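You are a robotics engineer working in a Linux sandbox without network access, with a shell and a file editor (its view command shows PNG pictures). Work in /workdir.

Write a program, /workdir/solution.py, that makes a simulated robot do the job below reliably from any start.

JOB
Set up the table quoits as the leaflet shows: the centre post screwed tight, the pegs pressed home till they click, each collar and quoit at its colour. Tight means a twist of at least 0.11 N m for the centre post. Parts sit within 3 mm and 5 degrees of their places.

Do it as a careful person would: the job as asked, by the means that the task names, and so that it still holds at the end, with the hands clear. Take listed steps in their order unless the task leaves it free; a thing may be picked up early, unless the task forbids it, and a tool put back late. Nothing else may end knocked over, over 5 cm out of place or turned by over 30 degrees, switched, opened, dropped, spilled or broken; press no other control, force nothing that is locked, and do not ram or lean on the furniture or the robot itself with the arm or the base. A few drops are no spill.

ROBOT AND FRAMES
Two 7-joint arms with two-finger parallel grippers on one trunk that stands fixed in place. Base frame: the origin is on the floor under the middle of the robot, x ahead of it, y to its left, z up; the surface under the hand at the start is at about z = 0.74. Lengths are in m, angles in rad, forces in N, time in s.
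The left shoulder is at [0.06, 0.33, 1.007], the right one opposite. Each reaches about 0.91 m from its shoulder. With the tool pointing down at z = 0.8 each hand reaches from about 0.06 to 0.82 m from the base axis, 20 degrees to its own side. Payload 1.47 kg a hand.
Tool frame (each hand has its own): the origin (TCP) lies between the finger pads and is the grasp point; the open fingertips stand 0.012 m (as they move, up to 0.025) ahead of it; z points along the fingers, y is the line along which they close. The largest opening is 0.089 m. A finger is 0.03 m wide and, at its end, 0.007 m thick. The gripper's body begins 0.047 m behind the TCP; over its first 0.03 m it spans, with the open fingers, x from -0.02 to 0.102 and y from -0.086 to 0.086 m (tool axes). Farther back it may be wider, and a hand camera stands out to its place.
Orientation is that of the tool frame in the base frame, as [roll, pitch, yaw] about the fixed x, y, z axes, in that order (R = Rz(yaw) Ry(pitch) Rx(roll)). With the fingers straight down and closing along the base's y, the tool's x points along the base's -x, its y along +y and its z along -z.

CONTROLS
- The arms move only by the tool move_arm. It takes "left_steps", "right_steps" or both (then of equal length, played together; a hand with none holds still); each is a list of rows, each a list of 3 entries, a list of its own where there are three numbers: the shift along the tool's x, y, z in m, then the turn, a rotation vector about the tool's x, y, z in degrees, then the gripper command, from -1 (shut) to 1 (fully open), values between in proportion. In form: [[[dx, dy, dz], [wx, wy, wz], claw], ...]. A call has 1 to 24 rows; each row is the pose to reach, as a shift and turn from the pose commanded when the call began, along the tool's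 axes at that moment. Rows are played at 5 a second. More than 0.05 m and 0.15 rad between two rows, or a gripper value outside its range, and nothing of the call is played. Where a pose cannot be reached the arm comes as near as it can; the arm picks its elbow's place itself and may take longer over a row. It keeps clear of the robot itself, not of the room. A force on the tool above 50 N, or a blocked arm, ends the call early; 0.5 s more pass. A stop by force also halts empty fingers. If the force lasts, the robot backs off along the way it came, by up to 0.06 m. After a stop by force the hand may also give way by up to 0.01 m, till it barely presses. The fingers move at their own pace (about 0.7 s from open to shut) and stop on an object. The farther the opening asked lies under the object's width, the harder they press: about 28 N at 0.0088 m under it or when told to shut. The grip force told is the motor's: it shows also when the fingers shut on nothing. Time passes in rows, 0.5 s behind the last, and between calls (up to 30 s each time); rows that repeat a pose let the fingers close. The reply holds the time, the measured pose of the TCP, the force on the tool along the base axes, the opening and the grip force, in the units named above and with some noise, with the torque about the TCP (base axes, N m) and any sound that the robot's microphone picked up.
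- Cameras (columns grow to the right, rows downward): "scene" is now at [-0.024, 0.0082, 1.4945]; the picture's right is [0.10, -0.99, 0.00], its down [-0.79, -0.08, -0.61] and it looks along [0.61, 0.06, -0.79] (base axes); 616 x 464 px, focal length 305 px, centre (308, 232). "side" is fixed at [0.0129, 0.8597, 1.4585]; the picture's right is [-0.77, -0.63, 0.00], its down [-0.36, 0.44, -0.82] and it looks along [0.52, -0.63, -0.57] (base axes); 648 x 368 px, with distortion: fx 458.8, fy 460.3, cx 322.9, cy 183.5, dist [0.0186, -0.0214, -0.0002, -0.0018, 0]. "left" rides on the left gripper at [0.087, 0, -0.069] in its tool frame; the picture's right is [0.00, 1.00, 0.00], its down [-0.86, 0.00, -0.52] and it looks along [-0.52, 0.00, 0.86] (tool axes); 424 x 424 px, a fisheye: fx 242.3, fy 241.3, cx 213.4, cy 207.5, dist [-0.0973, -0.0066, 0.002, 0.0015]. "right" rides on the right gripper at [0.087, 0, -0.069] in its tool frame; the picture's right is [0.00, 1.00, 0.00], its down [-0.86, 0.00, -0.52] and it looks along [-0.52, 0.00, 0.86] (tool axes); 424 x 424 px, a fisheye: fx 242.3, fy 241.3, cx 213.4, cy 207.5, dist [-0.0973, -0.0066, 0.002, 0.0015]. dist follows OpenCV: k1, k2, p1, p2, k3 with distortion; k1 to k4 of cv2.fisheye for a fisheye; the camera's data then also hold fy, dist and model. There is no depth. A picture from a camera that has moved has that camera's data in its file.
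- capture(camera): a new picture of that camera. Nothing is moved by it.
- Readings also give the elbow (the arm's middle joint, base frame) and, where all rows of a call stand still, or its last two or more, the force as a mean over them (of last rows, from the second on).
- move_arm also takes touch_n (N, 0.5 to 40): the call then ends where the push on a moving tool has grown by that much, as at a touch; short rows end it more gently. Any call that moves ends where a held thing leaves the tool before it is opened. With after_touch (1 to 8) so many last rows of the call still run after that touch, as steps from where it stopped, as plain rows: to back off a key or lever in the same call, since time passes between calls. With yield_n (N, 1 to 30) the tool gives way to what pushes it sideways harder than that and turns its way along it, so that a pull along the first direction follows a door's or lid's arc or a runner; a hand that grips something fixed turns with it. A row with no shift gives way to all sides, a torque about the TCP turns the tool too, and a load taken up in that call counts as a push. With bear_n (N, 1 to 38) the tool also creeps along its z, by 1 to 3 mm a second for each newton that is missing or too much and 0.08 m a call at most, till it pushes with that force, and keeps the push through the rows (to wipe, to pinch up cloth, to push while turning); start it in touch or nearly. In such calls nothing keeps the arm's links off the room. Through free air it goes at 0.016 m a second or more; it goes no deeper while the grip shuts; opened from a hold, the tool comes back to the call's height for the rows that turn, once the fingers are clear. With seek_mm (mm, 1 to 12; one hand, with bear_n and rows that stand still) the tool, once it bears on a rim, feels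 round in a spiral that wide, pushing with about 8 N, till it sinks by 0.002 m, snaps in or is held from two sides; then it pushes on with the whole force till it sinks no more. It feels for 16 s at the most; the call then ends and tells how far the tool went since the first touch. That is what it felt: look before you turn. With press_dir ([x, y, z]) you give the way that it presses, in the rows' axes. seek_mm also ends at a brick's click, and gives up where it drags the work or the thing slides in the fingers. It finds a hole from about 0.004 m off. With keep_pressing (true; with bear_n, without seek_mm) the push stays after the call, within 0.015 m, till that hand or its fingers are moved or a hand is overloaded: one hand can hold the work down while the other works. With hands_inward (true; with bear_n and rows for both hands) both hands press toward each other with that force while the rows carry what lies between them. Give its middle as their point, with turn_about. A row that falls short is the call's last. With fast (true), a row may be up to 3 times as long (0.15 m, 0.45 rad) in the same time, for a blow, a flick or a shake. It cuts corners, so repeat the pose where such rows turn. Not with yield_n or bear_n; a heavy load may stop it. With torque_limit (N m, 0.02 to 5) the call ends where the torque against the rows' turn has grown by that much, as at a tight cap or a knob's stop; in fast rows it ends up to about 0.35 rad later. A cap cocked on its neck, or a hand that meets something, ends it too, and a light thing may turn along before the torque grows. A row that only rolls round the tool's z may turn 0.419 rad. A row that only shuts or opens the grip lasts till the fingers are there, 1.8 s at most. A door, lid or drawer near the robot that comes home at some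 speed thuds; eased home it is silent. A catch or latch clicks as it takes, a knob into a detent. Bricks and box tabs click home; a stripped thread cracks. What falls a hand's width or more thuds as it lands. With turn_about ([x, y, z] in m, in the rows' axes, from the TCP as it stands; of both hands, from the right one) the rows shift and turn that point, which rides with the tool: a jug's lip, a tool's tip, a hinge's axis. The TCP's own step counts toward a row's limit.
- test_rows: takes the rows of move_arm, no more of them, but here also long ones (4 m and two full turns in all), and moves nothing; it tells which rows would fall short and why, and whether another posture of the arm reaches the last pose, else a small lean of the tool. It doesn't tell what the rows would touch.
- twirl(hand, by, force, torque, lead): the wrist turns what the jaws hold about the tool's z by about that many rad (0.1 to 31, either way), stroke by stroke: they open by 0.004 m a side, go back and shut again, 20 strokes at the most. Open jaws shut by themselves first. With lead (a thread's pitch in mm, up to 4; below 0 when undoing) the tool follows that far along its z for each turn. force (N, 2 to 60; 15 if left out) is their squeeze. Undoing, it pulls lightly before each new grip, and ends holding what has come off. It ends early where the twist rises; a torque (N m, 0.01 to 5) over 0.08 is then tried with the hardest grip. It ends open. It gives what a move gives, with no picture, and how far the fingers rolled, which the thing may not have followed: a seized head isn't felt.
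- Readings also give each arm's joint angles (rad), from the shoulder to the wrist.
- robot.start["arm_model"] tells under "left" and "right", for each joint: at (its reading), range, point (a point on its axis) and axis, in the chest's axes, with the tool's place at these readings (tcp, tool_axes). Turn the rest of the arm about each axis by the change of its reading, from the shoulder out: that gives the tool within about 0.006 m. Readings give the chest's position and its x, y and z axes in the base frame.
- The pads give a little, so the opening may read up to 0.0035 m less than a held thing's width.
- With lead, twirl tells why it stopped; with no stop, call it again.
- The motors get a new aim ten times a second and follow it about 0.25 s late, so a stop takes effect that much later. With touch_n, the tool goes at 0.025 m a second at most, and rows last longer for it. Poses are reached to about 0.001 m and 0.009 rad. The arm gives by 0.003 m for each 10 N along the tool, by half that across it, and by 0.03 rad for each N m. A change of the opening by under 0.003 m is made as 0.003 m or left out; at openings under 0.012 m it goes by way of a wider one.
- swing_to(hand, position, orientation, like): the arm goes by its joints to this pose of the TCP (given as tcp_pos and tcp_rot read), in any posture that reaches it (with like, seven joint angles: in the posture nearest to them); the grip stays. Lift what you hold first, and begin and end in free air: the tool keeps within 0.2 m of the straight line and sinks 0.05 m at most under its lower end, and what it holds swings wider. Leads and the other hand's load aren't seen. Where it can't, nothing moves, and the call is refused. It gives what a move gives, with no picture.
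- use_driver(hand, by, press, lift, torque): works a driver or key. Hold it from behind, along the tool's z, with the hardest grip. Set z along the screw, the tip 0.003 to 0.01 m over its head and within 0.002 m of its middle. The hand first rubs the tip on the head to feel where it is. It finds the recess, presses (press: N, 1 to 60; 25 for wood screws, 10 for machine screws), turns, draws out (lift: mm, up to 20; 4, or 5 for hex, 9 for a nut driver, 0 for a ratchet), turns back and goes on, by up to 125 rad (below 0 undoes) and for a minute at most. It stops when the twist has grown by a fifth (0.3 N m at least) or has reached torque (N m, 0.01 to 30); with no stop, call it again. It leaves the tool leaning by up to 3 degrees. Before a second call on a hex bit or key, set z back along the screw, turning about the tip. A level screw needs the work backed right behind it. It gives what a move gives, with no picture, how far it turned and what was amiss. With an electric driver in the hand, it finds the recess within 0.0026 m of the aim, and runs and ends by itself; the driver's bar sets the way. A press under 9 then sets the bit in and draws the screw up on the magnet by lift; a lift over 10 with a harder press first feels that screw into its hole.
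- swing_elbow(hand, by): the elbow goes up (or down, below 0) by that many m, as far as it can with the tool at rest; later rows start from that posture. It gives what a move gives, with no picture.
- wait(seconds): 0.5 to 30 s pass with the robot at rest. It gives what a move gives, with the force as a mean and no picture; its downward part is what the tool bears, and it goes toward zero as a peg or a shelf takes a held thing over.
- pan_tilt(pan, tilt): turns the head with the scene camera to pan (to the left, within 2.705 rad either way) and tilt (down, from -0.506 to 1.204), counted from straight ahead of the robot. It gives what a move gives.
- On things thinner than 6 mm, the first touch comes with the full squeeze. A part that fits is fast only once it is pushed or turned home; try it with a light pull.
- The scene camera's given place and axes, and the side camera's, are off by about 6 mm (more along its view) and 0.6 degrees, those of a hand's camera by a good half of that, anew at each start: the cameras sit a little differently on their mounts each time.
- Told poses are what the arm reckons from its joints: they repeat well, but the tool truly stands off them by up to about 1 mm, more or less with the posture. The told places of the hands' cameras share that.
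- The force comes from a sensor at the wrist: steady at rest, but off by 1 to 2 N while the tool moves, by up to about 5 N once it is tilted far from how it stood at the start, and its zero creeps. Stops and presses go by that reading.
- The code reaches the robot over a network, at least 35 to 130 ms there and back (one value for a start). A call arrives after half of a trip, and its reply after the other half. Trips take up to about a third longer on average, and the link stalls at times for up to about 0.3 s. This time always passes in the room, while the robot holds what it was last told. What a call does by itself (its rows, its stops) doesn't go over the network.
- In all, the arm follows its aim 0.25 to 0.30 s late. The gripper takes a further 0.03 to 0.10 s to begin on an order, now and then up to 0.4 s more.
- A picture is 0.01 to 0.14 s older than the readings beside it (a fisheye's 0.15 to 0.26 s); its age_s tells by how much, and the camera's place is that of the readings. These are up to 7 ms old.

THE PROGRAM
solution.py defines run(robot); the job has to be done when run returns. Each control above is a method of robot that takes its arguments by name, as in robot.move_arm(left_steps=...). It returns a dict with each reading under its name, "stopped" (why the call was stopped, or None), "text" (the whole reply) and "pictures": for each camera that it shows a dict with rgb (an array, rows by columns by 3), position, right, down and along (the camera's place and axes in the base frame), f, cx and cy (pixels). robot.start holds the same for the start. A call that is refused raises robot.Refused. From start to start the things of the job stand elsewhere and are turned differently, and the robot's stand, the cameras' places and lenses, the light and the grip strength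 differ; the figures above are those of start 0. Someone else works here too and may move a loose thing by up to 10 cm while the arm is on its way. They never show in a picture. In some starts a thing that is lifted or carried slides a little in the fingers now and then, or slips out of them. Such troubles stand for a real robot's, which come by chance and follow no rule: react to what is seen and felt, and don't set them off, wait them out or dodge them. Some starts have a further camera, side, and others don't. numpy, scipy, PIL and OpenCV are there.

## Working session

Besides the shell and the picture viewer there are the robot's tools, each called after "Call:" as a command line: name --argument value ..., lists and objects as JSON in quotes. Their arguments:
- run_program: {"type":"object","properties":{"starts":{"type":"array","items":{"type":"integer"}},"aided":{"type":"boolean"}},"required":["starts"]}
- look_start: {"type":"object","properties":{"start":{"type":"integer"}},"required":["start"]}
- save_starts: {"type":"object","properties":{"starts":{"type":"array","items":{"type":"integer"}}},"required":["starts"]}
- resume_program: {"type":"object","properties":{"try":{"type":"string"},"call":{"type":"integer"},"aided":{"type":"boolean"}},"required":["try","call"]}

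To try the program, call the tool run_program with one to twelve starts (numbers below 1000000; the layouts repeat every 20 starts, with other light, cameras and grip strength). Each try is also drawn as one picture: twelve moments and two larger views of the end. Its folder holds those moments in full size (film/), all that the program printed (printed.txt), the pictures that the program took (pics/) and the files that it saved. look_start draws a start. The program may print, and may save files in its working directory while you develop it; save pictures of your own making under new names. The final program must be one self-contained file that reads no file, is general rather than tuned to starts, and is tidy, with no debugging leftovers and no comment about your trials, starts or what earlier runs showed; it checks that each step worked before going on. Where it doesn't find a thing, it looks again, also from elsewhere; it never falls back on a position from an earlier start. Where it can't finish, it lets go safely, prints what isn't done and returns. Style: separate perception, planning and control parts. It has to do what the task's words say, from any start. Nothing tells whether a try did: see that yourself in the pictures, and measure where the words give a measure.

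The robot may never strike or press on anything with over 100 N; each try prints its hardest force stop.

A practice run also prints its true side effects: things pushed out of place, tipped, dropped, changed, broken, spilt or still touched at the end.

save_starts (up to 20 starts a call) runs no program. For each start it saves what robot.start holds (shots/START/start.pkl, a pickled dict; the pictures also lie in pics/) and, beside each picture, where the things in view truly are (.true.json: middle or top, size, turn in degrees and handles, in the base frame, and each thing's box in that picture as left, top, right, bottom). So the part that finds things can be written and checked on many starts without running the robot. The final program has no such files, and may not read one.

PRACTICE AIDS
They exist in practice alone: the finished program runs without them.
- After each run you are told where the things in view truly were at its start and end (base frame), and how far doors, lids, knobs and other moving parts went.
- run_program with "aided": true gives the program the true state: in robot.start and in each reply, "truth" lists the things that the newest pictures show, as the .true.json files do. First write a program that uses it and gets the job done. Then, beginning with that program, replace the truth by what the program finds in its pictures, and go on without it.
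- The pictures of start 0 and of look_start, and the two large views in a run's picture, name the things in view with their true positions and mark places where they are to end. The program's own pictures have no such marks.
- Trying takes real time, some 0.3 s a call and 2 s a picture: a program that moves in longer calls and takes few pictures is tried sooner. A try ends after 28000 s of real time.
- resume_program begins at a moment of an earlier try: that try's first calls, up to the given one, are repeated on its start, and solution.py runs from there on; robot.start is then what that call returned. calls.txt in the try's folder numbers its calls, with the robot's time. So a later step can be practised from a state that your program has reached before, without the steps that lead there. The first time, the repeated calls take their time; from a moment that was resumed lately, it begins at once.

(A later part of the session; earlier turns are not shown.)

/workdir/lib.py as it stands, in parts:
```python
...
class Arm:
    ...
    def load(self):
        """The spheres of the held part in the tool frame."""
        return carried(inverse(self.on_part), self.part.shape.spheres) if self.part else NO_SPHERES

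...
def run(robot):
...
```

```bash
cd /workdir && cat > /tmp/p.py <<'E'
import sys,pickle,numpy as np
def show(run,a=0,b=9999):
    st,log=pickle.load(open('/workdir/runs/%s/log.pkl'%run.replace('_','_start'),'rb')); last=None; on=False
    for i,(n,k,r) in enumerate(log,1):
        if isinstance(r,str) or 'truth' not in r or not a<=i<=b: continue
        T=r['truth']['things'] if isinstance(r['truth'],dict) else r['truth']
        p=[t for t in T if t['name']=='centre post']; u=[t for t in T if 'upper' in t['name']]
        if not p or not u: continue
        rel=(p[0]['yaw']-u[0]['yaw']+180)%360-180; h='left' if 'left_steps' in k else 'right'
        if p[0]['centre'][2]>.8 and p[0]['centre'][2]<.808 and (last is None or abs(rel-last)>=2 or len(sys.argv)>2):
            print(i,n,{x:y for x,y in k.items() if not x.endswith('steps')},'rel',rel,'z',p[0]['centre'][2],'F',r.get(h+'_force'),'Tz',r.get(h+'_torque',[0,0,0])[2],'w',r.get(h+'_gripper_width'),(r['stopped'] or '')[:50] if 'stopped' in r else ''); last=rel
show(sys.argv[1],*map(int,sys.argv[2:]))
E
python3 /tmp/p.py 027_71; grep -n "TIGHTEN\|SCREW" runs/027_start71/trace.txt; grep -n "50 N\|above" runs/027_start74/trace.txt | cut -c1-260
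```

```text
84 move_arm {'touch_n': 4} rel -68.0 z 0.806 F [0.7, -0.2, 1.0] Tz 0.01 w 0.0179 stopped in row 7 (left hand): the force on the too
95 move_arm {'torque_limit': 0.08} rel 29.0 z 0.805 F [-2.0, -1.0, 10.0] Tz 0.01 w 0.0179 
104 move_arm {'torque_limit': 0.08} rel 126.0 z 0.804 F [0.3, -0.4, 9.0] Tz 0.0 w 0.0175 
113 move_arm {'torque_limit': 0.08} rel -138.0 z 0.804 F [2.9, 1.4, 8.6] Tz 0.01 w 0.0179 
122 move_arm {'torque_limit': 0.08} rel -41.0 z 0.803 F [3.2, 1.8, 7.8] Tz 0.02 w 0.0179 
131 move_arm {'torque_limit': 0.08} rel 56.0 z 0.802 F [1.3, 0.7, 8.8] Tz 0.02 w 0.0175 
142 move_arm {'torque_limit': 0.187} rel -77.0 z 0.802 F [-0.6, 0.9, 2.0] Tz 0.02 w 0.0335 stopped in row 13 (left hand): the torque grew by 
147 move_arm {} rel -79.0 z 0.802 F [-1.2, 1.9, 28.0] Tz 0.14 w 0.0335 
148 move_arm {} rel -81.0 z 0.802 F [-0.7, 1.3, 28.6] Tz 0.18 w 0.0335 
149 move_arm {} rel -83.0 z 0.802 F [-0.8, 1.3, 28.6] Tz 0.19 w 0.0335 
150 move_arm {} rel -86.0 z 0.802 F [-0.5, 0.9, 28.0] Tz 0.24 w 0.0335 
64:87 t181 SCREW_POST centre post
102:136 t285 TIGHTEN
216:238 t443      . l  [0.6919, 0.0526, 0.8471] F [-0.1, 0.0, 2.0] Tz 0.0 w 0.0 ['heard: snap', 'stops so far: 1, the hardest at 50 N', 'stopped in row 2 (left hand): the force on the tool passed its limit at 50 N (the readings are from after the ']
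217:239 t445      . l  [0.6923, 0.0519, 0.8482] F [0.2, -0.1, 0.5] Tz 0.0 w 0.0 ['stops so far: 1, the hardest at 50 N']
218:240 t446      . l  [0.6925, 0.0519, 0.8838] F [0.5, 0.0, 0.1] Tz -0.01 w 0.0 ['stops so far: 1, the hardest at 50 N']
222:241 t450      . l  [0.6307, 0.4142, 0.8828] F [0.3, 0.1, 0.4] Tz 0.0 w 0.0888 ['stops so far: 1, the hardest at 50 N']
225:243 t451      . l  [0.6307, 0.4142, 0.8829] F [0.3, -0.1, 0.4] Tz -0.01 w 0.026 ['stops so far: 1, the hardest at 50 N']
226:244 t453      . l  [0.6298, 0.4131, 0.8396] F [0.3, -0.4, 0.2] Tz 0.0 w 0.026 ['stops so far: 1, the hardest at 50 N']
228:246 t455      . l  [0.6299, 0.4131, 0.8316] F [0.1, 0.0, 0.3] Tz 0.01 w 0.026 ['stops so far: 1, the hardest at 50 N']
229:247 t457      . l {'touch_n': 4} [0.6303, 0.4133, 0.8101] F [0.2, -0.5, 0.1] Tz 0.0 w 0.026 ['stops so far: 1, the hardest at 50 N']
230:248 t458      . l  [0.63, 0.4133, 0.8097] F [0.2, -0.2, 0.2] Tz 0.0 w 0.014 ['stops so far: 1, the hardest at 50 N']
232:249 t460      . l  [0.6303, 0.4135, 0.8294] F [0.1, -0.1, -0.1] Tz 0.01 w 0.014 ['stops so far: 1, the hardest at 50 N']
234:251 t465      . l  [0.5129, 0.0531, 0.9162] F [0.2, 0.3, 0.1] Tz -0.01 w 0.014 ['stops so far: 1, the hardest at 50 N']
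235:252 t466      . l  [0.513, 0.0533, 0.9164] F [0.2, -0.1, 0.1] Tz -0.01 w 0.014 ['stops so far: 1, the hardest at 50 N']
238:254 t468      . l  [0.513, 0.0533, 0.9163] F [0.3, 0.0, 0.1] Tz -0.01 w 0.014 ['stops so far: 1, the hardest at 50 N']
239:255 t469      . l  [0.513, 0.0533, 0.9163] F [0.4, 0.1, 0.3] Tz -0.01 w 0.014 ['stops so far: 1, the hardest at 50 N']
240:256 t471      . l  [0.5142, 0.0538, 0.9162] F [0.2, 0.4, 0.0] Tz 0.0 w 0.014 ['stops so far: 1, the hardest at 50 N']
241:257 t473      . l  [0.5138, 0.0542, 0.827] F [-0.1, 0.0, 0.1] Tz 0.0 w 0.014 ['stops so far: 1, the hardest at 50 N']
244:259 t475      . l {'touch_n': 4} [0.5135, 0.054, 0.814] F [0.1, 0.1, -1.6] Tz 0.0 w 0.014 ['stops so far: 1, the hardest at 50 N', 'stopped in row 6 (left hand): the force on the tool changed by as much as was asked; the commanded pose now li']
246:260 t476      . l  [0.5133, 0.054, 0.8122] F [1.4, -1.0, 0.6] Tz -0.02 w 0.014 ['stops so far: 1, the hardest at 50 N']
247:261 t477      . l  [0.5132, 0.054, 0.8122] F [0.7, 0.7, 5.3] Tz -0.01 w 0.014 ['stops so far: 1, the hardest at 50 N']
248:262 t478      . l  [0.5133, 0.0541, 0.8113] F [-0.5, 0.7, 9.2] Tz -0.01 w 0.014 ['stops so far: 1, the hardest at 50 N']
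249:263 t479      . l  [0.513, 0.0543, 0.8103] F [-0.1, -0.1, 11.7] Tz -0.01 w 0.014 ['stops so far: 1, the hardest at 50 N']
250:264 t481      . l  [0.5128, 0.0543, 0.8067] F [1.6, -0.6, 10.7] Tz 0.0 w 0.014 ['heard: snap', 'stops so far: 1, the hardest at 50 N']
251:265 t482      . l  [0.5124, 0.0551, 0.8068] F [-1.3, -0.4, 0.8] Tz -0.01 w 0.014 ['stops so far: 1, the hardest at 50 N']
252:266 t483      . l  [0.5131, 0.0545, 0.8077] F [0.3, -0.1, -0.1] Tz 0.0 w 0.0256 ['stops so far: 1, the hardest at 50 N']
253:267 t484      . l  [0.5137, 0.0541, 0.8831] F [0.4, -0.3, -0.2] Tz 0.0 w 0.0256 ['stops so far: 1, the hardest at 50 N']
259:269 t489      . l  [0.6316, 0.4639, 0.8837] F [0.6, 0.0, -0.1] Tz -0.01 w 0.0888 ['stops so far: 1, the hardest at 50 N']
262:271 t490      . l  [0.6316, 0.4638, 0.8836] F [0.5, 0.2, -0.1] Tz -0.01 w 0.026 ['stops so far: 1, the hardest at 50 N']
263:272 t492      . l  [0.6315, 0.4634, 0.8405] F [0.3, 0.2, -0.1] Tz 0.01 w 0.026 ['stops so far: 1, the hardest at 50 N']
265:274 t493      . l  [0.6319, 0.4635, 0.8325] F [0.3, -0.3, 0.2] Tz 0.0 w 0.026 ['stops so far: 1, the hardest at 50 N']
266:275 t495      . l {'touch_n': 4} [0.6326, 0.4628, 0.8106] F [0.4, 0.2, -0.3] Tz -0.01 w 0.026 ['stops so far: 1, the hardest at 50 N']
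267:276 t496      . l  [0.6327, 0.4628, 0.8106] F [0.6, 0.0, -0.6] Tz -0.01 w 0.014 ['stops so far: 1, the hardest at 50 N']
269:277 t498      . l  [0.6329, 0.4628, 0.8312] F [0.5, 0.3, -0.7] Tz -0.01 w 0.014 ['stops so far: 1, the hardest at 50 N']
271:279 t503      . l  [0.6039, 0.144, 0.9176] F [0.1, 0.4, -0.1] Tz 0.01 w 0.014 ['stops so far: 1, the hardest at 50 N']
274:281 t506      . l  [0.604, 0.1444, 0.8274] F [0.4, -0.3, -0.2] Tz 0.0 w 0.014 ['stops so far: 1, the hardest at 50 N']
277:283 t508      . l {'touch_n': 4} [0.6039, 0.1442, 0.813] F [-0.1, -0.2, -1.4] Tz 0.0 w 0.014 ['stops so far: 1, the hardest at 50 N', 'stopped in row 6 (left hand): the force on the tool changed by as much as was asked; the commanded pose now li']
279:284 t509      . l  [0.6037, 0.1445, 0.8126] F [1.9, -1.3, 2.8] Tz 0.02 w 0.014 ['stops so far: 1, the hardest at 50 N']
280:285 t510      . l  [0.6039, 0.1445, 0.8118] F [-0.3, 0.2, 7.3] Tz 0.0 w 0.014 ['stops so far: 1, the hardest at 50 N']
281:286 t511      . l  [0.6038, 0.1448, 0.8105] F [0.6, -0.3, 8.0] Tz -0.01 w 0.014 ['stops so far: 1, the hardest at 50 N']
282:287 t512      . l  [0.6037, 0.1446, 0.8079] F [0.5, -0.6, 8.5] Tz 0.0 w 0.014 ['heard: snap', 'stops so far: 1, the hardest at 50 N']
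283:288 t514      . l  [0.603, 0.1449, 0.8078] F [-0.7, -0.1, 0.8] Tz 0.0 w 0.014 ['stops so far: 1, the hardest at 50 N']
284:289 t514      . l  [0.603, 0.145, 0.8077] F [0.1, 0.1, -0.2] Tz 0.0 w 0.0256 ['stops so far: 1, the hardest at 50 N']
285:290 t516      . l  [0.6034, 0.1444, 0.8828] F [0.0, -0.1, 0.1] Tz 0.01 w 0.0256 ['stops so far: 1, the hardest at 50 N']
291:292 t520      . l  [0.5058, 0.5845, 0.8823] F [0.4, 0.1, 0.1] Tz 0.0 w 0.0888 ['stops so far: 1, the hardest at 50 N']
294:294 t522      . l  [0.5058, 0.5845, 0.8823] F [0.4, 0.2, 0.2] Tz 0.0 w 0.04 ['stops so far: 1, the hardest at 50 N']
295:295 t524      . l  [0.5075, 0.5848, 0.796] F [0.4, 0.0, 0.0] Tz 0.0 w 0.04 ['stops so far: 1, the hardest at 50 N']
297:297 t525      . l  [0.5067, 0.5847, 0.7881] F [0.4, 0.0, 0.0] Tz 0.0 w 0.04 ['stops so far: 1, the hardest at 50 N']
298:298 t528      . l {'touch_n': 4} [0.5069, 0.5848, 0.7653] F [0.7, -0.1, 0.3] Tz 0.0 w 0.04 ['stops so far: 1, the hardest at 50 N']
299:299 t529      . l  [0.5069, 0.5848, 0.7654] F [0.5, -0.2, 0.4] Tz 0.0 w 0.0268 ['stops so far: 1, the hardest at 50 N']
301:300 t530      . l  [0.5067, 0.5845, 0.7859] F [0.0, 0.5, 0.2] Tz 0.0 w 0.0268 ['stops so far: 1, the hardest at 50 N']
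303:302 t536      . l  [0.5732, 0.1431, 0.882] F [0.4, 0.0, -0.2] Tz -0.01 w 0.0268 ['stops so far: 1, the hardest at 50 N']
304:303 t539      . l  [0.6004, -0.0352, 0.8821] F [0.5, 0.1, -0.1] Tz -0.01 w 0.0268 ['stops so far: 1, the hardest at 50 N']
307:305 t544      . l {'touch_n': 4} [0.6008, -0.035, 0.7854] F [0.6, 0.2, 0.6] Tz -0.01 w 0.0268 ['stops so far: 1, the hardest at 50 N', 'stopped in row 24 (left hand): the force on the tool changed by as much as was asked; the commanded pose now l']
308:306 t545      . l  [0.6007, -0.0349, 0.7852] F [0.6, 0.1, 0.0] Tz -0.01 w 0.0392 ['stops so far: 1, the hardest at 50 N']
309:307 t547      . l  [0.6004, -0.035, 0.8818] F [0.4, -0.1, 0.1] Tz 0.0 w 0.0392 ['stops so far: 1, the hardest at 50 N']
315:309 t551      . l  [0.5815, 0.3667, 0.8813] F [0.4, 0.4, 0.0] Tz -0.01 w 0.0884 ['stops so far: 1, the hardest at 50 N']
318:311 t552      . l  [0.5815, 0.3667, 0.8813] F [0.5, 0.1, 0.0] Tz 0.0 w 0.0404 ['stops so far: 1, the hardest at 50 N']
319:312 t554      . l  [0.5815, 0.3668, 0.803] F [0.4, 0.2, 0.0] Tz -0.01 w 0.0404 ['stops so far: 1, the hardest at 50 N']
321:314 t556      . l  [0.5815, 0.3667, 0.7948] F [0.6, 0.3, 0.0] Tz 0.0 w 0.0404 ['stops so far: 1, the hardest at 50 N']
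322:315 t558      . l {'touch_n': 4} [0.5819, 0.3662, 0.7732] F [0.3, -0.1, 0.1] Tz 0.0 w 0.0404 ['stops so far: 1, the hardest at 50 N']
323:316 t559      . l  [0.582, 0.3662, 0.7733] F [0.6, -0.1, 0.4] Tz 0.0 w 0.0288 ['stops so far: 1, the hardest at 50 N']
325:317 t560      . l  [0.5827, 0.366, 0.7937] F [0.2, 0.2, -0.1] Tz -0.01 w 0.0288 ['stops so far: 1, the hardest at 50 N']
327:319 t566      . l  [0.6923, 0.054, 0.8834] F [0.2, 0.3, -0.3] Tz 0.0 w 0.0288 ['stops so far: 1, the hardest at 50 N']
331:321 t569      . l {'touch_n': 4} [0.6926, 0.054, 0.8441] F [0.2, 0.2, -0.5] Tz 0.01 w 0.0284 ['stops so far: 1, the hardest at 50 N', 'stopped in row 11 (left hand): the force on the tool changed by as much as was asked; the commanded pose now l']
333:322 t581      . l {'bear_n': 8, 'seek_mm': 4} [0.6962, 0.0619, 0.7849] F [-2.8, 3.4, 9.1] Tz -0.06 w 0.0268 ['the left tool went since the first touch: [0.0032, 0.0083, -0.0001]', 'stops so far: 1, the hardest at 50 N']
334:323 t582      . l  [0.6959, 0.0607, 0.7849] F [0.9, 0.5, 0.4] Tz -0.01 w 0.0268 ['stops so far: 1, the hardest at 50 N']
335:324 t583      . l  [0.6958, 0.0607, 0.7848] F [0.5, -0.2, -0.1] Tz -0.01 w 0.0392 ['stops so far: 1, the hardest at 50 N']
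336:325 t585      . l  [0.6957, 0.0607, 0.8821] F [0.6, 0.2, 0.3] Tz 0.0 w 0.0392 ['stops so far: 1, the hardest at 50 N']
342:327 t590      . l  [0.3598, 0.5285, 0.9992] F [0.5, 0.0, 0.1] Tz -0.01 w 0.0392 ['stops so far: 1, the hardest at 50 N']
343:328 t596      . r  [0.4777, 0.2463, 0.8825] F [-0.4, 0.2, 0.0] Tz -0.01 w 0.0888 ['stops so far: 1, the hardest at 50 N']
344:329 t596      . r  [0.4776, 0.2463, 0.8826] F [-0.3, 0.1, 0.2] Tz -0.01 w 0.0888 ['stops so far: 1, the hardest at 50 N']
347:331 t598      . r  [0.4776, 0.2463, 0.8825] F [-0.3, 0.1, -0.2] Tz 0.0 w 0.0404 ['stops so far: 1, the hardest at 50 N']
348:332 t600      . r  [0.4778, 0.2463, 0.8047] F [0.1, 0.1, -0.1] Tz 0.0 w 0.0404 ['stops so far: 1, the hardest at 50 N']
350:334 t601      . r  [0.4771, 0.2475, 0.7976] F [-0.3, 0.1, -0.1] Tz 0.0 w 0.0404 ['stops so far: 1, the hardest at 50 N']
351:335 t604      . r {'touch_n': 4} [0.4771, 0.2477, 0.7749] F [0.0, 0.0, 0.1] Tz 0.0 w 0.0404 ['stops so far: 1, the hardest at 50 N']
352:336 t605      . r  [0.4772, 0.2477, 0.7751] F [-0.4, 0.1, 0.4] Tz 0.0 w 0.0272 ['stops so far: 1, the hardest at 50 N']
354:337 t606      . r  [0.4769, 0.2478, 0.7949] F [-0.4, 0.0, 0.3] Tz -0.02 w 0.0272 ['stops so far: 1, the hardest at 50 N']
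356:339 t610      . r  [0.5164, 0.054, 0.8844] F [0.0, 0.3, 0.0] Tz 0.0 w 0.0272 ['stops so far: 1, the hardest at 50 N']
359:341 t616      . r {'touch_n': 4} [0.5166, 0.0541, 0.7867] F [-0.9, 0.0, 1.8] Tz -0.01 w 0.0268 ['stops so far: 1, the hardest at 50 N']
360:342 t617      . r  [0.5164, 0.054, 0.786] F [-0.8, 0.4, 0.8] Tz -0.02 w 0.0392 ['stops so far: 1, the hardest at 50 N']
361:343 t619      . r  [0.5161, 0.0538, 0.8825] F [-0.5, 0.4, 0.4] Tz -0.02 w 0.0392 ['stops so far: 1, the hardest at 50 N']
367:345 t624      . r  [0.3599, -0.529, 0.9976] F [0.0, 0.1, 0.4] Tz 0.0 w 0.0392 ['stops so far: 1, the hardest at 50 N']
368:346 t626      . swing right [-0.569, -0.393, -0.017, 2.339, -0.002, 1.194, -0.586] ['stops so far: 1, the hardest at 50 N']
369:347 t629      . l  [0.5398, 0.3131, 0.8811] F [0.5, -0.1, -0.1] Tz 0.0 w 0.0884 ['stops so far: 1, the hardest at 50 N']
372:349 t630      . l  [0.5398, 0.3131, 0.8811] F [0.5, 0.1, -0.1] Tz 0.0 w 0.0408 ['stops so far: 1, the hardest at 50 N']
373:350 t632      . l  [0.5395, 0.3132, 0.8028] F [0.2, 0.1, 0.0] Tz 0.01 w 0.0408 ['stops so far: 1, the hardest at 50 N']
375:352 t634      . l  [0.5394, 0.3132, 0.795] F [0.4, 0.0, -0.3] Tz -0.01 w 0.0408 ['stops so far: 1, the hardest at 50 N']
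376:353 t636      . l {'touch_n': 4} [0.5398, 0.3131, 0.7736] F [0.4, -0.2, 0.0] Tz 0.0 w 0.0408 ['stops so far: 1, the hardest at 50 N']
377:354 t637      . l  [0.5399, 0.313, 0.7738] F [0.4, -0.2, 0.3] Tz 0.0 w 0.0288 ['stops so far: 1, the hardest at 50 N']
379:355 t638      . l  [0.54, 0.313, 0.7936] F [0.1, -0.2, -0.3] Tz 0.0 w 0.0288 ['stops so far: 1, the hardest at 50 N']
381:357 t643      . l  [0.6021, 0.1468, 0.8829] F [0.5, 0.0, 0.1] Tz 0.0 w 0.0288 ['stops so far: 1, the hardest at 50 N']
384:359 t644      . l  [0.6021, 0.1469, 0.8829] F [0.5, -0.1, -0.3] Tz 0.0 w 0.0288 ['stops so far: 1, the hardest at 50 N']
385:360 t646      . l  [0.6014, 0.1469, 0.8838] F [0.2, -0.1, -0.2] Tz -0.01 w 0.0288 ['stops so far: 1, the hardest at 50 N']
386:361 t651      . l {'touch_n': 4} [0.6016, 0.1467, 0.7858] F [0.5, 0.0, 0.6] Tz 0.0 w 0.0288 ['stops so far: 1, the hardest at 50 N', 'stopped in row 24 (left hand): the force on the tool changed by as much as was asked; the commanded pose now l']
387:362 t652      . l  [0.6015, 0.1467, 0.7858] F [0.3, -0.2, 0.1] Tz 0.01 w 0.0408 ['stops so far: 1, the hardest at 50 N']
388:363 t654      . l  [0.6017, 0.1473, 0.8817] F [0.3, -0.1, 0.0] Tz -0.01 w 0.0408 ['stops so far: 1, the hardest at 50 N']
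394:365 t659      . l  [0.5461, 0.4219, 0.8812] F [0.1, -0.1, 0.0] Tz -0.01 w 0.0888 ['stops so far: 1, the hardest at 50 N']
397:367 t661      . l  [0.5461, 0.4219, 0.8813] F [0.0, -0.1, 0.0] Tz -0.01 w 0.0408 ['stops so far: 1, the hardest at 50 N']
398:368 t662      . l  [0.5461, 0.4218, 0.8035] F [0.5, -0.4, -0.1] Tz -0.01 w 0.0408 ['stops so far: 1, the hardest at 50 N']
400:370 t664      . l  [0.546, 0.4213, 0.7953] F [0.3, 0.1, 0.0] Tz 0.0 w 0.0408 ['stops so far: 1, the hardest at 50 N']
401:371 t666      . l {'touch_n': 4} [0.5452, 0.4212, 0.7733] F [0.4, -0.2, 0.3] Tz -0.01 w 0.0408 ['stops so far: 1, the hardest at 50 N']
402:372 t667      . l  [0.5453, 0.4212, 0.7735] F [0.1, 0.1, 0.3] Tz -0.01 w 0.028 ['stops so far: 1, the hardest at 50 N']
404:373 t668      . l  [0.5451, 0.4211, 0.7936] F [0.1, 0.1, -0.1] Tz 0.0 w 0.028 ['stops so far: 1, the hardest at 50 N']
406:375 t674      . l  [0.607, 0.0571, 0.8825] F [0.7, 0.1, -0.1] Tz -0.01 w 0.028 ['stops so far: 1, the hardest at 50 N']
407:376 t675      . l  [0.607, 0.0571, 0.8825] F [0.8, -0.1, -0.3] Tz -0.01 w 0.028 ['stops so far: 1, the hardest at 50 N']
410:378 t676      . l  [0.607, 0.0571, 0.8825] F [0.6, -0.1, -0.1] Tz 0.0 w 0.028 ['stops so far: 1, the hardest at 50 N']
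411:379 t678      . l  [0.6072, 0.0571, 0.8832] F [0.7, 0.0, -0.2] Tz 0.0 w 0.028 ['stops so far: 1, the hardest at 50 N']
412:380 t679      . l  [0.6061, 0.0577, 0.8834] F [0.5, 0.0, -0.1] Tz 0.0 w 0.028 ['stops so far: 1, the hardest at 50 N']
413:381 t684      . l {'touch_n': 4} [0.606, 0.0575, 0.8006] F [0.2, -0.2, -0.2] Tz -0.01 w 0.0272 ['stops so far: 1, the hardest at 50 N']
414:382 t686      . l  [0.606, 0.0576, 0.8007] F [0.3, -0.1, 0.0] Tz 0.0 w 0.0392 ['stops so far: 1, the hardest at 50 N']
415:383 t688      . l  [0.6058, 0.0579, 0.8817] F [0.1, -0.3, 0.2] Tz 0.0 w 0.0392 ['stops so far: 1, the hardest at 50 N']
421:385 t691      . l  [0.4749, -0.2007, 0.8782] F [0.6, 0.0, 0.2] Tz 0.0 w 0.0888 ['stops so far: 1, the hardest at 50 N']
424:387 t692      . l  [0.4749, -0.2006, 0.8782] F [0.5, -0.1, 0.0] Tz 0.0 w 0.0708 ['stops so far: 1, the hardest at 50 N']
425:388 t694      . l  [0.4736, -0.2011, 0.8012] F [0.2, -0.1, 0.0] Tz -0.01 w 0.0708 ['stops so far: 1, the hardest at 50 N']
427:390 t696      . l  [0.4732, -0.2013, 0.7931] F [0.5, -0.4, 0.0] Tz 0.0 w 0.0708 ['stops so far: 1, the hardest at 50 N']
428:391 t698      . l {'touch_n': 4} [0.4733, -0.2014, 0.7703] F [0.5, 0.1, 0.2] Tz 0.01 w 0.0708 ['stops so far: 1, the hardest at 50 N']
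429:392 t700      . l  [0.4732, -0.2014, 0.7705] F [0.4, -0.1, 0.5] Tz 0.01 w 0.058 ['stops so far: 1, the hardest at 50 N']
431:393 t702      . l  [0.474, -0.2014, 0.7911] F [0.4, -0.1, 0.0] Tz -0.02 w 0.058 ['stops so far: 1, the hardest at 50 N']
433:395 t706      . l  [0.6131, -0.0325, 0.8804] F [0.1, -0.1, 0.0] Tz 0.0 w 0.058 ['stops so far: 1, the hardest at 50 N']
436:397 t708      . l  [0.6117, -0.0326, 0.8806] F [0.4, -0.2, 0.1] Tz 0.0 w 0.058 ['stops so far: 1, the hardest at 50 N']
437:398 t710      . l  [0.6112, -0.0326, 0.802] F [0.5, -0.2, 0.0] Tz 0.0 w 0.058 ['stops so far: 1, the hardest at 50 N']
438:399 t712      . l {'touch_n': 4} [0.6119, -0.0332, 0.7827] F [0.6, -0.5, 1.8] Tz 0.0 w 0.058 ['stops so far: 1, the hardest at 50 N']
439:400 t713      . l  [0.6113, -0.0328, 0.7813] F [0.5, 0.0, -0.1] Tz -0.01 w 0.07 ['stops so far: 1, the hardest at 50 N']
440:401 t715      . l  [0.6103, -0.0323, 0.8758] F [0.5, 0.0, 0.0] Tz -0.02 w 0.07 ['stops so far: 1, the hardest at 50 N']
446:403 t719      . l  [0.4321, -0.3099, 0.8829] F [0.5, -0.1, 0.1] Tz -0.01 w 0.0888 ['stops so far: 1, the hardest at 50 N']
449:405 t720      . l  [0.432, -0.3099, 0.8829] F [0.6, 0.1, 0.2] Tz -0.02 w 0.0708 ['stops so far: 1, the hardest at 50 N']
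450:406 t722      . l  [0.431, -0.3099, 0.7981] F [0.6, 0.2, 0.2] Tz -0.02 w 0.0708 ['stops so far: 1, the hardest at 50 N']
452:408 t724      . l  [0.4315, -0.3099, 0.7912] F [0.5, 0.0, 0.0] Tz 0.0 w 0.0708 ['stops so far: 1, the hardest at 50 N']
453:409 t726      . l {'touch_n': 4} [0.4312, -0.3102, 0.769] F [0.1, -0.2, 0.2] Tz 0.01 w 0.0708 ['stops so far: 1, the hardest at 50 N']
454:410 t728      . l  [0.4312, -0.3102, 0.7692] F [0.4, -0.3, 0.3] Tz 0.02 w 0.0588 ['stops so far: 1, the hardest at 50 N']
456:411 t729      . l  [0.4314, -0.3107, 0.7888] F [0.4, -0.1, -0.1] Tz 0.0 w 0.0588 ['stops so far: 1, the hardest at 50 N']
459:413 t735      . l  [0.6918, 0.0504, 0.8817] F [0.2, 0.1, 0.0] Tz -0.02 w 0.0588 ['stops so far: 1, the hardest at 50 N']
460:414 t737      . l  [0.6985, 0.0597, 0.8821] F [0.6, 0.0, -0.2] Tz -0.02 w 0.0588 ['stops so far: 1, the hardest at 50 N']
463:416 t738      . l  [0.6997, 0.0597, 0.8819] F [0.4, 0.3, -0.2] Tz -0.02 w 0.0588 ['stops so far: 1, the hardest at 50 N']
464:417 t740      . l  [0.6997, 0.0597, 0.882] F [0.5, 0.2, -0.2] Tz -0.02 w 0.0588 ['stops so far: 1, the hardest at 50 N']
465:418 t741      . l  [0.6989, 0.0588, 0.8825] F [0.4, 0.1, -0.2] Tz -0.02 w 0.0588 ['stops so far: 1, the hardest at 50 N']
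466:419 t743      . l  [0.6995, 0.0594, 0.8043] F [0.2, -0.3, 0.1] Tz 0.0 w 0.0588 ['stops so far: 1, the hardest at 50 N']
467:420 t745      . l {'touch_n': 4} [0.6994, 0.0591, 0.7845] F [0.4, 0.2, 2.2] Tz -0.03 w 0.0588 ['stops so far: 1, the hardest at 50 N']
468:421 t746      . l  [0.6992, 0.0591, 0.7845] F [0.2, 0.0, 1.0] Tz -0.02 w 0.0588 ['stops so far: 1, the hardest at 50 N']
469:422 t748      . l  [0.6992, 0.0591, 0.7844] F [0.4, -0.1, 0.3] Tz -0.02 w 0.0708 ['stops so far: 1, the hardest at 50 N']
470:423 t749      . l  [0.6996, 0.0583, 0.8802] F [0.3, 0.1, 0.0] Tz -0.03 w 0.0708 ['stops so far: 1, the hardest at 50 N']
476:425 t754      . l  [0.3586, 0.5259, 1.0013] F [0.4, -0.2, 0.4] Tz -0.01 w 0.0708 ['stops so far: 1, the hardest at 50 N']
477:426 t758      . r  [0.5588, -0.2835, 0.8765] F [-0.9, 0.3, 0.3] Tz -0.01 w 0.0884 ['stops so far: 1, the hardest at 50 N']
480:428 t759      . r  [0.5589, -0.2834, 0.8766] F [-1.0, 0.4, 0.2] Tz -0.01 w 0.0704 ['stops so far: 1, the hardest at 50 N']
481:429 t761      . r  [0.5588, -0.283, 0.7999] F [-0.8, 0.0, 0.4] Tz 0.0 w 0.0704 ['stops so far: 1, the hardest at 50 N']
483:431 t762      . r  [0.5587, -0.2833, 0.7922] F [-0.6, 0.0, 0.2] Tz 0.0 w 0.0704 ['stops so far: 1, the hardest at 50 N']
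484:432 t764      . r {'touch_n': 4} [0.5592, -0.2836, 0.7697] F [-0.7, 0.0, 0.1] Tz -0.01 w 0.0704 ['stops so far: 1, the hardest at 50 N']
485:433 t766      . r  [0.5592, -0.2831, 0.771] F [-0.5, 0.5, 0.3] Tz -0.01 w 0.0568 ['stops so far: 1, the hardest at 50 N']
487:434 t767      . r  [0.559, -0.2835, 0.7911] F [-0.5, 0.1, -0.2] Tz -0.01 w 0.0568 ['stops so far: 1, the hardest at 50 N']
489:436 t773      . r  [0.5166, 0.0532, 0.8806] F [-1.0, 0.3, 0.0] Tz -0.01 w 0.0568 ['stops so far: 1, the hardest at 50 N']
492:438 t775      . r  [0.5166, 0.0532, 0.8806] F [-1.1, 0.6, 0.0] Tz 0.0 w 0.0568 ['stops so far: 1, the hardest at 50 N']
493:439 t776      . r  [0.5166, 0.0532, 0.8806] F [-0.9, 0.2, 0.1] Tz 0.0 w 0.0568 ['stops so far: 1, the hardest at 50 N']
494:440 t777      . r  [0.5173, 0.0525, 0.8814] F [-0.8, 0.2, -0.2] Tz -0.01 w 0.0568 ['stops so far: 1, the hardest at 50 N']
495:441 t779      . r  [0.5169, 0.0531, 0.8033] F [-0.5, -0.1, 0.1] Tz 0.0 w 0.0568 ['stops so far: 1, the hardest at 50 N']
496:442 t782      . r {'touch_n': 4} [0.5179, 0.0528, 0.7827] F [-0.5, 0.3, 1.6] Tz 0.0 w 0.0568 ['stops so far: 1, the hardest at 50 N']
497:443 t783      . r  [0.5174, 0.0526, 0.7822] F [-0.7, 0.0, 0.4] Tz 0.0 w 0.0688 ['stops so far: 1, the hardest at 50 N']
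498:444 t784      . r  [0.517, 0.0529, 0.8766] F [-0.8, 0.3, 0.4] Tz -0.01 w 0.0688 ['stops so far: 1, the hardest at 50 N']
504:446 t789      . r  [0.6522, -0.3536, 0.8776] F [-0.7, -0.2, 0.4] Tz 0.0 w 0.0888 ['stops so far: 1, the hardest at 50 N']
507:448 t790      . r  [0.6523, -0.3536, 0.8776] F [-0.8, -0.2, 0.3] Tz -0.01 w 0.0708 ['stops so far: 1, the hardest at 50 N']
508:449 t792      . r  [0.6525, -0.3532, 0.8006] F [-0.5, 0.2, 0.2] Tz -0.01 w 0.0708 ['stops so far: 1, the hardest at 50 N']
510:451 t793      . r  [0.6525, -0.353, 0.7938] F [-0.3, 0.0, 0.1] Tz 0.0 w 0.0708 ['stops so far: 1, the hardest at 50 N']
511:452 t796      . r {'touch_n': 4} [0.6527, -0.3531, 0.7717] F [-0.7, -0.6, 0.0] Tz 0.0 w 0.0708 ['stops so far: 1, the hardest at 50 N']
512:453 t797      . r  [0.6528, -0.3531, 0.772] F [-0.5, -0.4, 0.1] Tz 0.0 w 0.0584 ['stops so far: 1, the hardest at 50 N']
514:454 t798      . r  [0.6525, -0.3529, 0.7923] F [-0.8, -0.5, -0.1] Tz -0.01 w 0.0584 ['stops so far: 1, the hardest at 50 N']
516:456 t804      . r  [0.6087, 0.089, 0.8819] F [-0.8, 0.1, -0.1] Tz -0.02 w 0.0584 ['stops so far: 1, the hardest at 50 N']
517:457 t806      . r  [0.6035, 0.1489, 0.8821] F [-0.6, -0.2, 0.0] Tz -0.01 w 0.0584 ['stops so far: 1, the hardest at 50 N']
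520:459 t808      . r  [0.6025, 0.1502, 0.8824] F [-0.4, -0.4, -0.3] Tz 0.0 w 0.0584 ['stops so far: 1, the hardest at 50 N']
521:460 t810      . r  [0.6022, 0.1503, 0.8042] F [-0.8, -0.4, -0.1] Tz 0.0 w 0.0584 ['stops so far: 1, the hardest at 50 N']
522:461 t811      . r  [0.6023, 0.1503, 0.8044] F [-0.8, -0.3, -0.4] Tz 0.0 w 0.0584 ['stops so far: 1, the hardest at 50 N']
523:462 t814      . r {'touch_n': 4} [0.6026, 0.1505, 0.7842] F [-0.3, 0.3, 2.3] Tz 0.0 w 0.0584 ['stops so far: 1, the hardest at 50 N']
524:463 t815      . r  [0.6025, 0.1503, 0.7842] F [-0.5, -0.7, 0.9] Tz 0.0 w 0.0584 ['stops so far: 1, the hardest at 50 N']
525:464 t816      . r  [0.6022, 0.1512, 0.784] F [-0.5, -0.2, 0.3] Tz 0.0 w 0.0704 ['stops so far: 1, the hardest at 50 N']
526:465 t818      . r  [0.6021, 0.1518, 0.8787] F [-0.7, -0.3, -0.1] Tz -0.01 w 0.0704 ['stops so far: 1, the hardest at 50 N']
532:467 t827      . r  [0.3608, -0.5273, 1.0006] F [-0.9, -0.3, 0.1] Tz -0.01 w 0.0704 ['stops so far: 1, the hardest at 50 N']
533:468 t833      . l  [0.6217, -0.1623, 0.8809] F [-0.2, 0.0, 0.5] Tz 0.0 w 0.0888 ['stops so far: 1, the hardest at 50 N']
536:470 t835      . l  [0.6217, -0.1622, 0.8808] F [0.1, 0.2, 0.5] Tz -0.01 w 0.0708 ['stops so far: 1, the hardest at 50 N']
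537:471 t836      . l  [0.6213, -0.1627, 0.8054] F [0.1, -0.2, 0.6] Tz -0.04 w 0.0708 ['stops so far: 1, the hardest at 50 N']
539:473 t838      . l  [0.6214, -0.1621, 0.7969] F [0.0, 0.1, 0.6] Tz -0.01 w 0.0708 ['stops so far: 1, the hardest at 50 N']
540:474 t840      . l {'touch_n': 4} [0.6216, -0.1622, 0.775] F [-0.2, 0.3, 0.7] Tz 0.0 w 0.0708 ['stops so far: 1, the hardest at 50 N']
541:475 t842      . l  [0.6216, -0.1621, 0.7752] F [-0.2, 0.1, 0.8] Tz 0.0 w 0.0576 ['stops so far: 1, the hardest at 50 N']
543:476 t843      . l  [0.6217, -0.1623, 0.7949] F [0.2, -0.2, 0.1] Tz -0.03 w 0.0576 ['stops so far: 1, the hardest at 50 N']
545:478 t849      . l  [0.6061, 0.041, 0.8861] F [-0.1, 0.3, 0.5] Tz -0.04 w 0.0576 ['stops so far: 1, the hardest at 50 N']
547:479 t851      . l  [0.6056, 0.0575, 0.8854] F [0.2, 0.2, 0.1] Tz -0.04 w 0.0576 ['stops so far: 1, the hardest at 50 N']
550:481 t852      . l  [0.6056, 0.0575, 0.8854] F [0.4, 0.2, 0.5] Tz -0.03 w 0.0576 ['stops so far: 1, the hardest at 50 N']
551:482 t854      . l  [0.6045, 0.0564, 0.8853] F [-0.1, 0.2, 0.3] Tz -0.03 w 0.0576 ['stops so far: 1, the hardest at 50 N']
552:483 t855      . l  [0.6046, 0.0563, 0.8852] F [0.0, 0.2, 0.2] Tz -0.03 w 0.0576 ['stops so far: 1, the hardest at 50 N']
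553:484 t857      . l  [0.6049, 0.0573, 0.8148] F [0.3, 0.3, 0.3] Tz -0.03 w 0.0576 ['stops so far: 1, the hardest at 50 N']
554:485 t859      . l {'touch_n': 4} [0.6051, 0.0571, 0.7942] F [-0.2, 0.1, 0.6] Tz -0.04 w 0.0576 ['stops so far: 1, the hardest at 50 N']
555:486 t860      . l  [0.6051, 0.0569, 0.7942] F [0.0, 0.2, 0.5] Tz -0.03 w 0.0696 ['stops so far: 1, the hardest at 50 N']
556:487 t862      . l  [0.6053, 0.0572, 0.8818] F [0.3, 0.1, 0.4] Tz -0.02 w 0.0696 ['stops so far: 1, the hardest at 50 N']
562:489 t868      . l  [0.3618, 0.529, 0.9996] F [0.1, -0.1, 0.4] Tz -0.02 w 0.0696 ['stops so far: 1, the hardest at 50 N']
563:490 t870      . swing left [-0.567, -0.38, -0.014, 2.323, -0.002, 1.208, -0.583] ['stops so far: 1, the hardest at 50 N']
564:491 t876      . r  [0.603, 0.0624, 0.8819] F [-0.5, -0.3, -1.2] Tz 0.05 w 0.0884 ['stops so far: 1, the hardest at 50 N']
567:493 t877      . r  [0.603, 0.0625, 0.882] F [-0.6, -0.5, -1.0] Tz 0.06 w 0.0704 ['stops so far: 1, the hardest at 50 N']
568:494 t879      . r  [0.603, 0.0635, 0.8197] F [-0.9, -0.8, -0.8] Tz 0.12 w 0.0704 ['stops so far: 1, the hardest at 50 N']
570:496 t880      . r  [0.6027, 0.0635, 0.8122] F [-0.9, -0.3, -0.7] Tz 0.07 w 0.0704 ['stops so far: 1, the hardest at 50 N']
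571:497 t883      . r {'touch_n': 4} [0.6031, 0.0633, 0.7901] F [-0.6, -0.6, -1.5] Tz 0.09 w 0.0704 ['stops so far: 1, the hardest at 50 N']
572:498 t884      . r  [0.6031, 0.0633, 0.7903] F [-0.6, -0.6, -1.1] Tz 0.09 w 0.0564 ['stops so far: 1, the hardest at 50 N']
574:499 t886      . r  [0.603, 0.0635, 0.8107] F [-0.6, -0.4, -1.1] Tz 0.07 w 0.0564 ['stops so far: 1, the hardest at 50 N']
576:501 t889      . r  [0.6018, 0.0609, 0.8855] F [-0.8, -0.6, -1.0] Tz 0.09 w 0.0564 ['stops so far: 1, the hardest at 50 N']
580:503 t890      . r  [0.6015, 0.061, 0.8882] F [-0.4, -0.5, -1.2] Tz 0.06 w 0.0564 ['stops so far: 1, the hardest at 50 N']
581:504 t892      . r  [0.6015, 0.061, 0.8882] F [-0.6, -0.8, -1.1] Tz 0.1 w 0.0564 ['stops so far: 1, the hardest at 50 N']
582:505 t893      . r  [0.6024, 0.0619, 0.8881] F [-0.7, -0.6, -1.1] Tz 0.1 w 0.0564 ['stops so far: 1, the hardest at 50 N']
583:506 t895      . r  [0.6021, 0.0614, 0.8118] F [-1.1, -0.4, -1.0] Tz 0.11 w 0.0564 ['stops so far: 1, the hardest at 50 N']
584:507 t897      . r {'touch_n': 4} [0.602, 0.0609, 0.7905] F [-0.8, -0.3, -1.1] Tz 0.08 w 0.0564 ['stops so far: 1, the hardest at 50 N']
585:508 t898      . r  [0.6021, 0.0606, 0.7906] F [-1.2, -0.5, -1.1] Tz 0.12 w 0.068 ['stops so far: 1, the hardest at 50 N']
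586:509 t900      . r  [0.6024, 0.0608, 0.883] F [-1.1, -0.4, -1.1] Tz 0.11 w 0.068 ['stops so far: 1, the hardest at 50 N']
590:511 t905      . r  [0.3589, -0.5273, 0.9997] F [-0.9, 0.2, 0.4] Tz -0.01 w 0.068 ['stops so far: 1, the hardest at 50 N']
591:512 t910      . l  [0.6007, 0.0314, 0.9179] F [0.4, 0.3, 0.7] Tz -0.03 w 0.0884 ['stops so far: 1, the hardest at 50 N']
592:514 t915      . l  [0.6249, 0.0796, 0.9182] F [0.3, 0.1, 0.4] Tz -0.01 w 0.0884 ['stops so far: 1, the hardest at 50 N']
593:515 t916      . l  [0.6249, 0.0796, 0.9185] F [0.4, 0.1, 0.3] Tz 0.0 w 0.0884 ['stops so far: 1, the hardest at 50 N']
594:517 t921      . l  [0.3599, 0.5279, 1.0011] F [-0.1, -0.3, 0.8] Tz -0.01 w 0.0884 ['stops so far: 1, the hardest at 50 N']
595:518 t922      . swing left [-0.564, -0.4, -0.016, 2.337, -0.009, 1.199, -0.574] ['stops so far: 1, the hardest at 50 N']
596:519 t927      . r  [0.6276, 0.041, 0.9192] F [-1.3, 0.0, -0.1] Tz 0.01 w 0.0888 ['stops so far: 1, the hardest at 50 N']
597:521 t933      . r  [0.5966, 0.085, 0.9195] F [-0.4, 0.1, 0.3] Tz -0.01 w 0.0888 ['stops so far: 1, the hardest at 50 N']
598:522 t934      . r  [0.5966, 0.085, 0.9195] F [-0.3, 0.0, 0.2] Tz -0.01 w 0.0888 ['stops so far: 1, the hardest at 50 N']
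605:524 t939      . r  [0.3592, -0.528, 0.9984] F [-0.2, 0.2, 0.4] Tz 0.0 w 0.0888 ['stops so far: 1, the hardest at 50 N']
606:525 t943      . swing right [-0.567, -0.396, -0.019, 2.339, -0.002, 1.199, -0.585] ['stops so far: 1, the hardest at 50 N']
```

```bash
cd /workdir; ls; cat build.sh; wc -l src/*
```

```text
base.py
build.sh
cache
cal0.py
cal_left0.npy
cal_right0.npy
cams0.pkl
col.py
dbg.py
debug.py
dev.py
ed.py
ev.py
geo.py
lib.py
mk.py
mks.py
mks2.py
mont.py
old
pics
probe_drop.py
probe_t.py
replay.py
runs
shots
solution.py
src
start0
surv
t1.py
tab.py
tr.sh
v.py
#!/bin/bash
# ./build.sh lib | dev | final
cd /workdir; cat src/[0-9]*.py > lib.py; cat lib.py debug.py > dbg.py
[ "$1" = dev ] && cp dbg.py solution.py; [ "$1" = final ] && cp lib.py solution.py
python3 -c "import lib, dbg"
  149 src/00_head.py
  179 src/10_shapes.py
  356 src/20_vision.py
  302 src/30_scene.py
  339 src/40_plan.py
  217 src/50_control.py
  232 src/55_skills.py
  263 src/60_job.py
 2037 total
```

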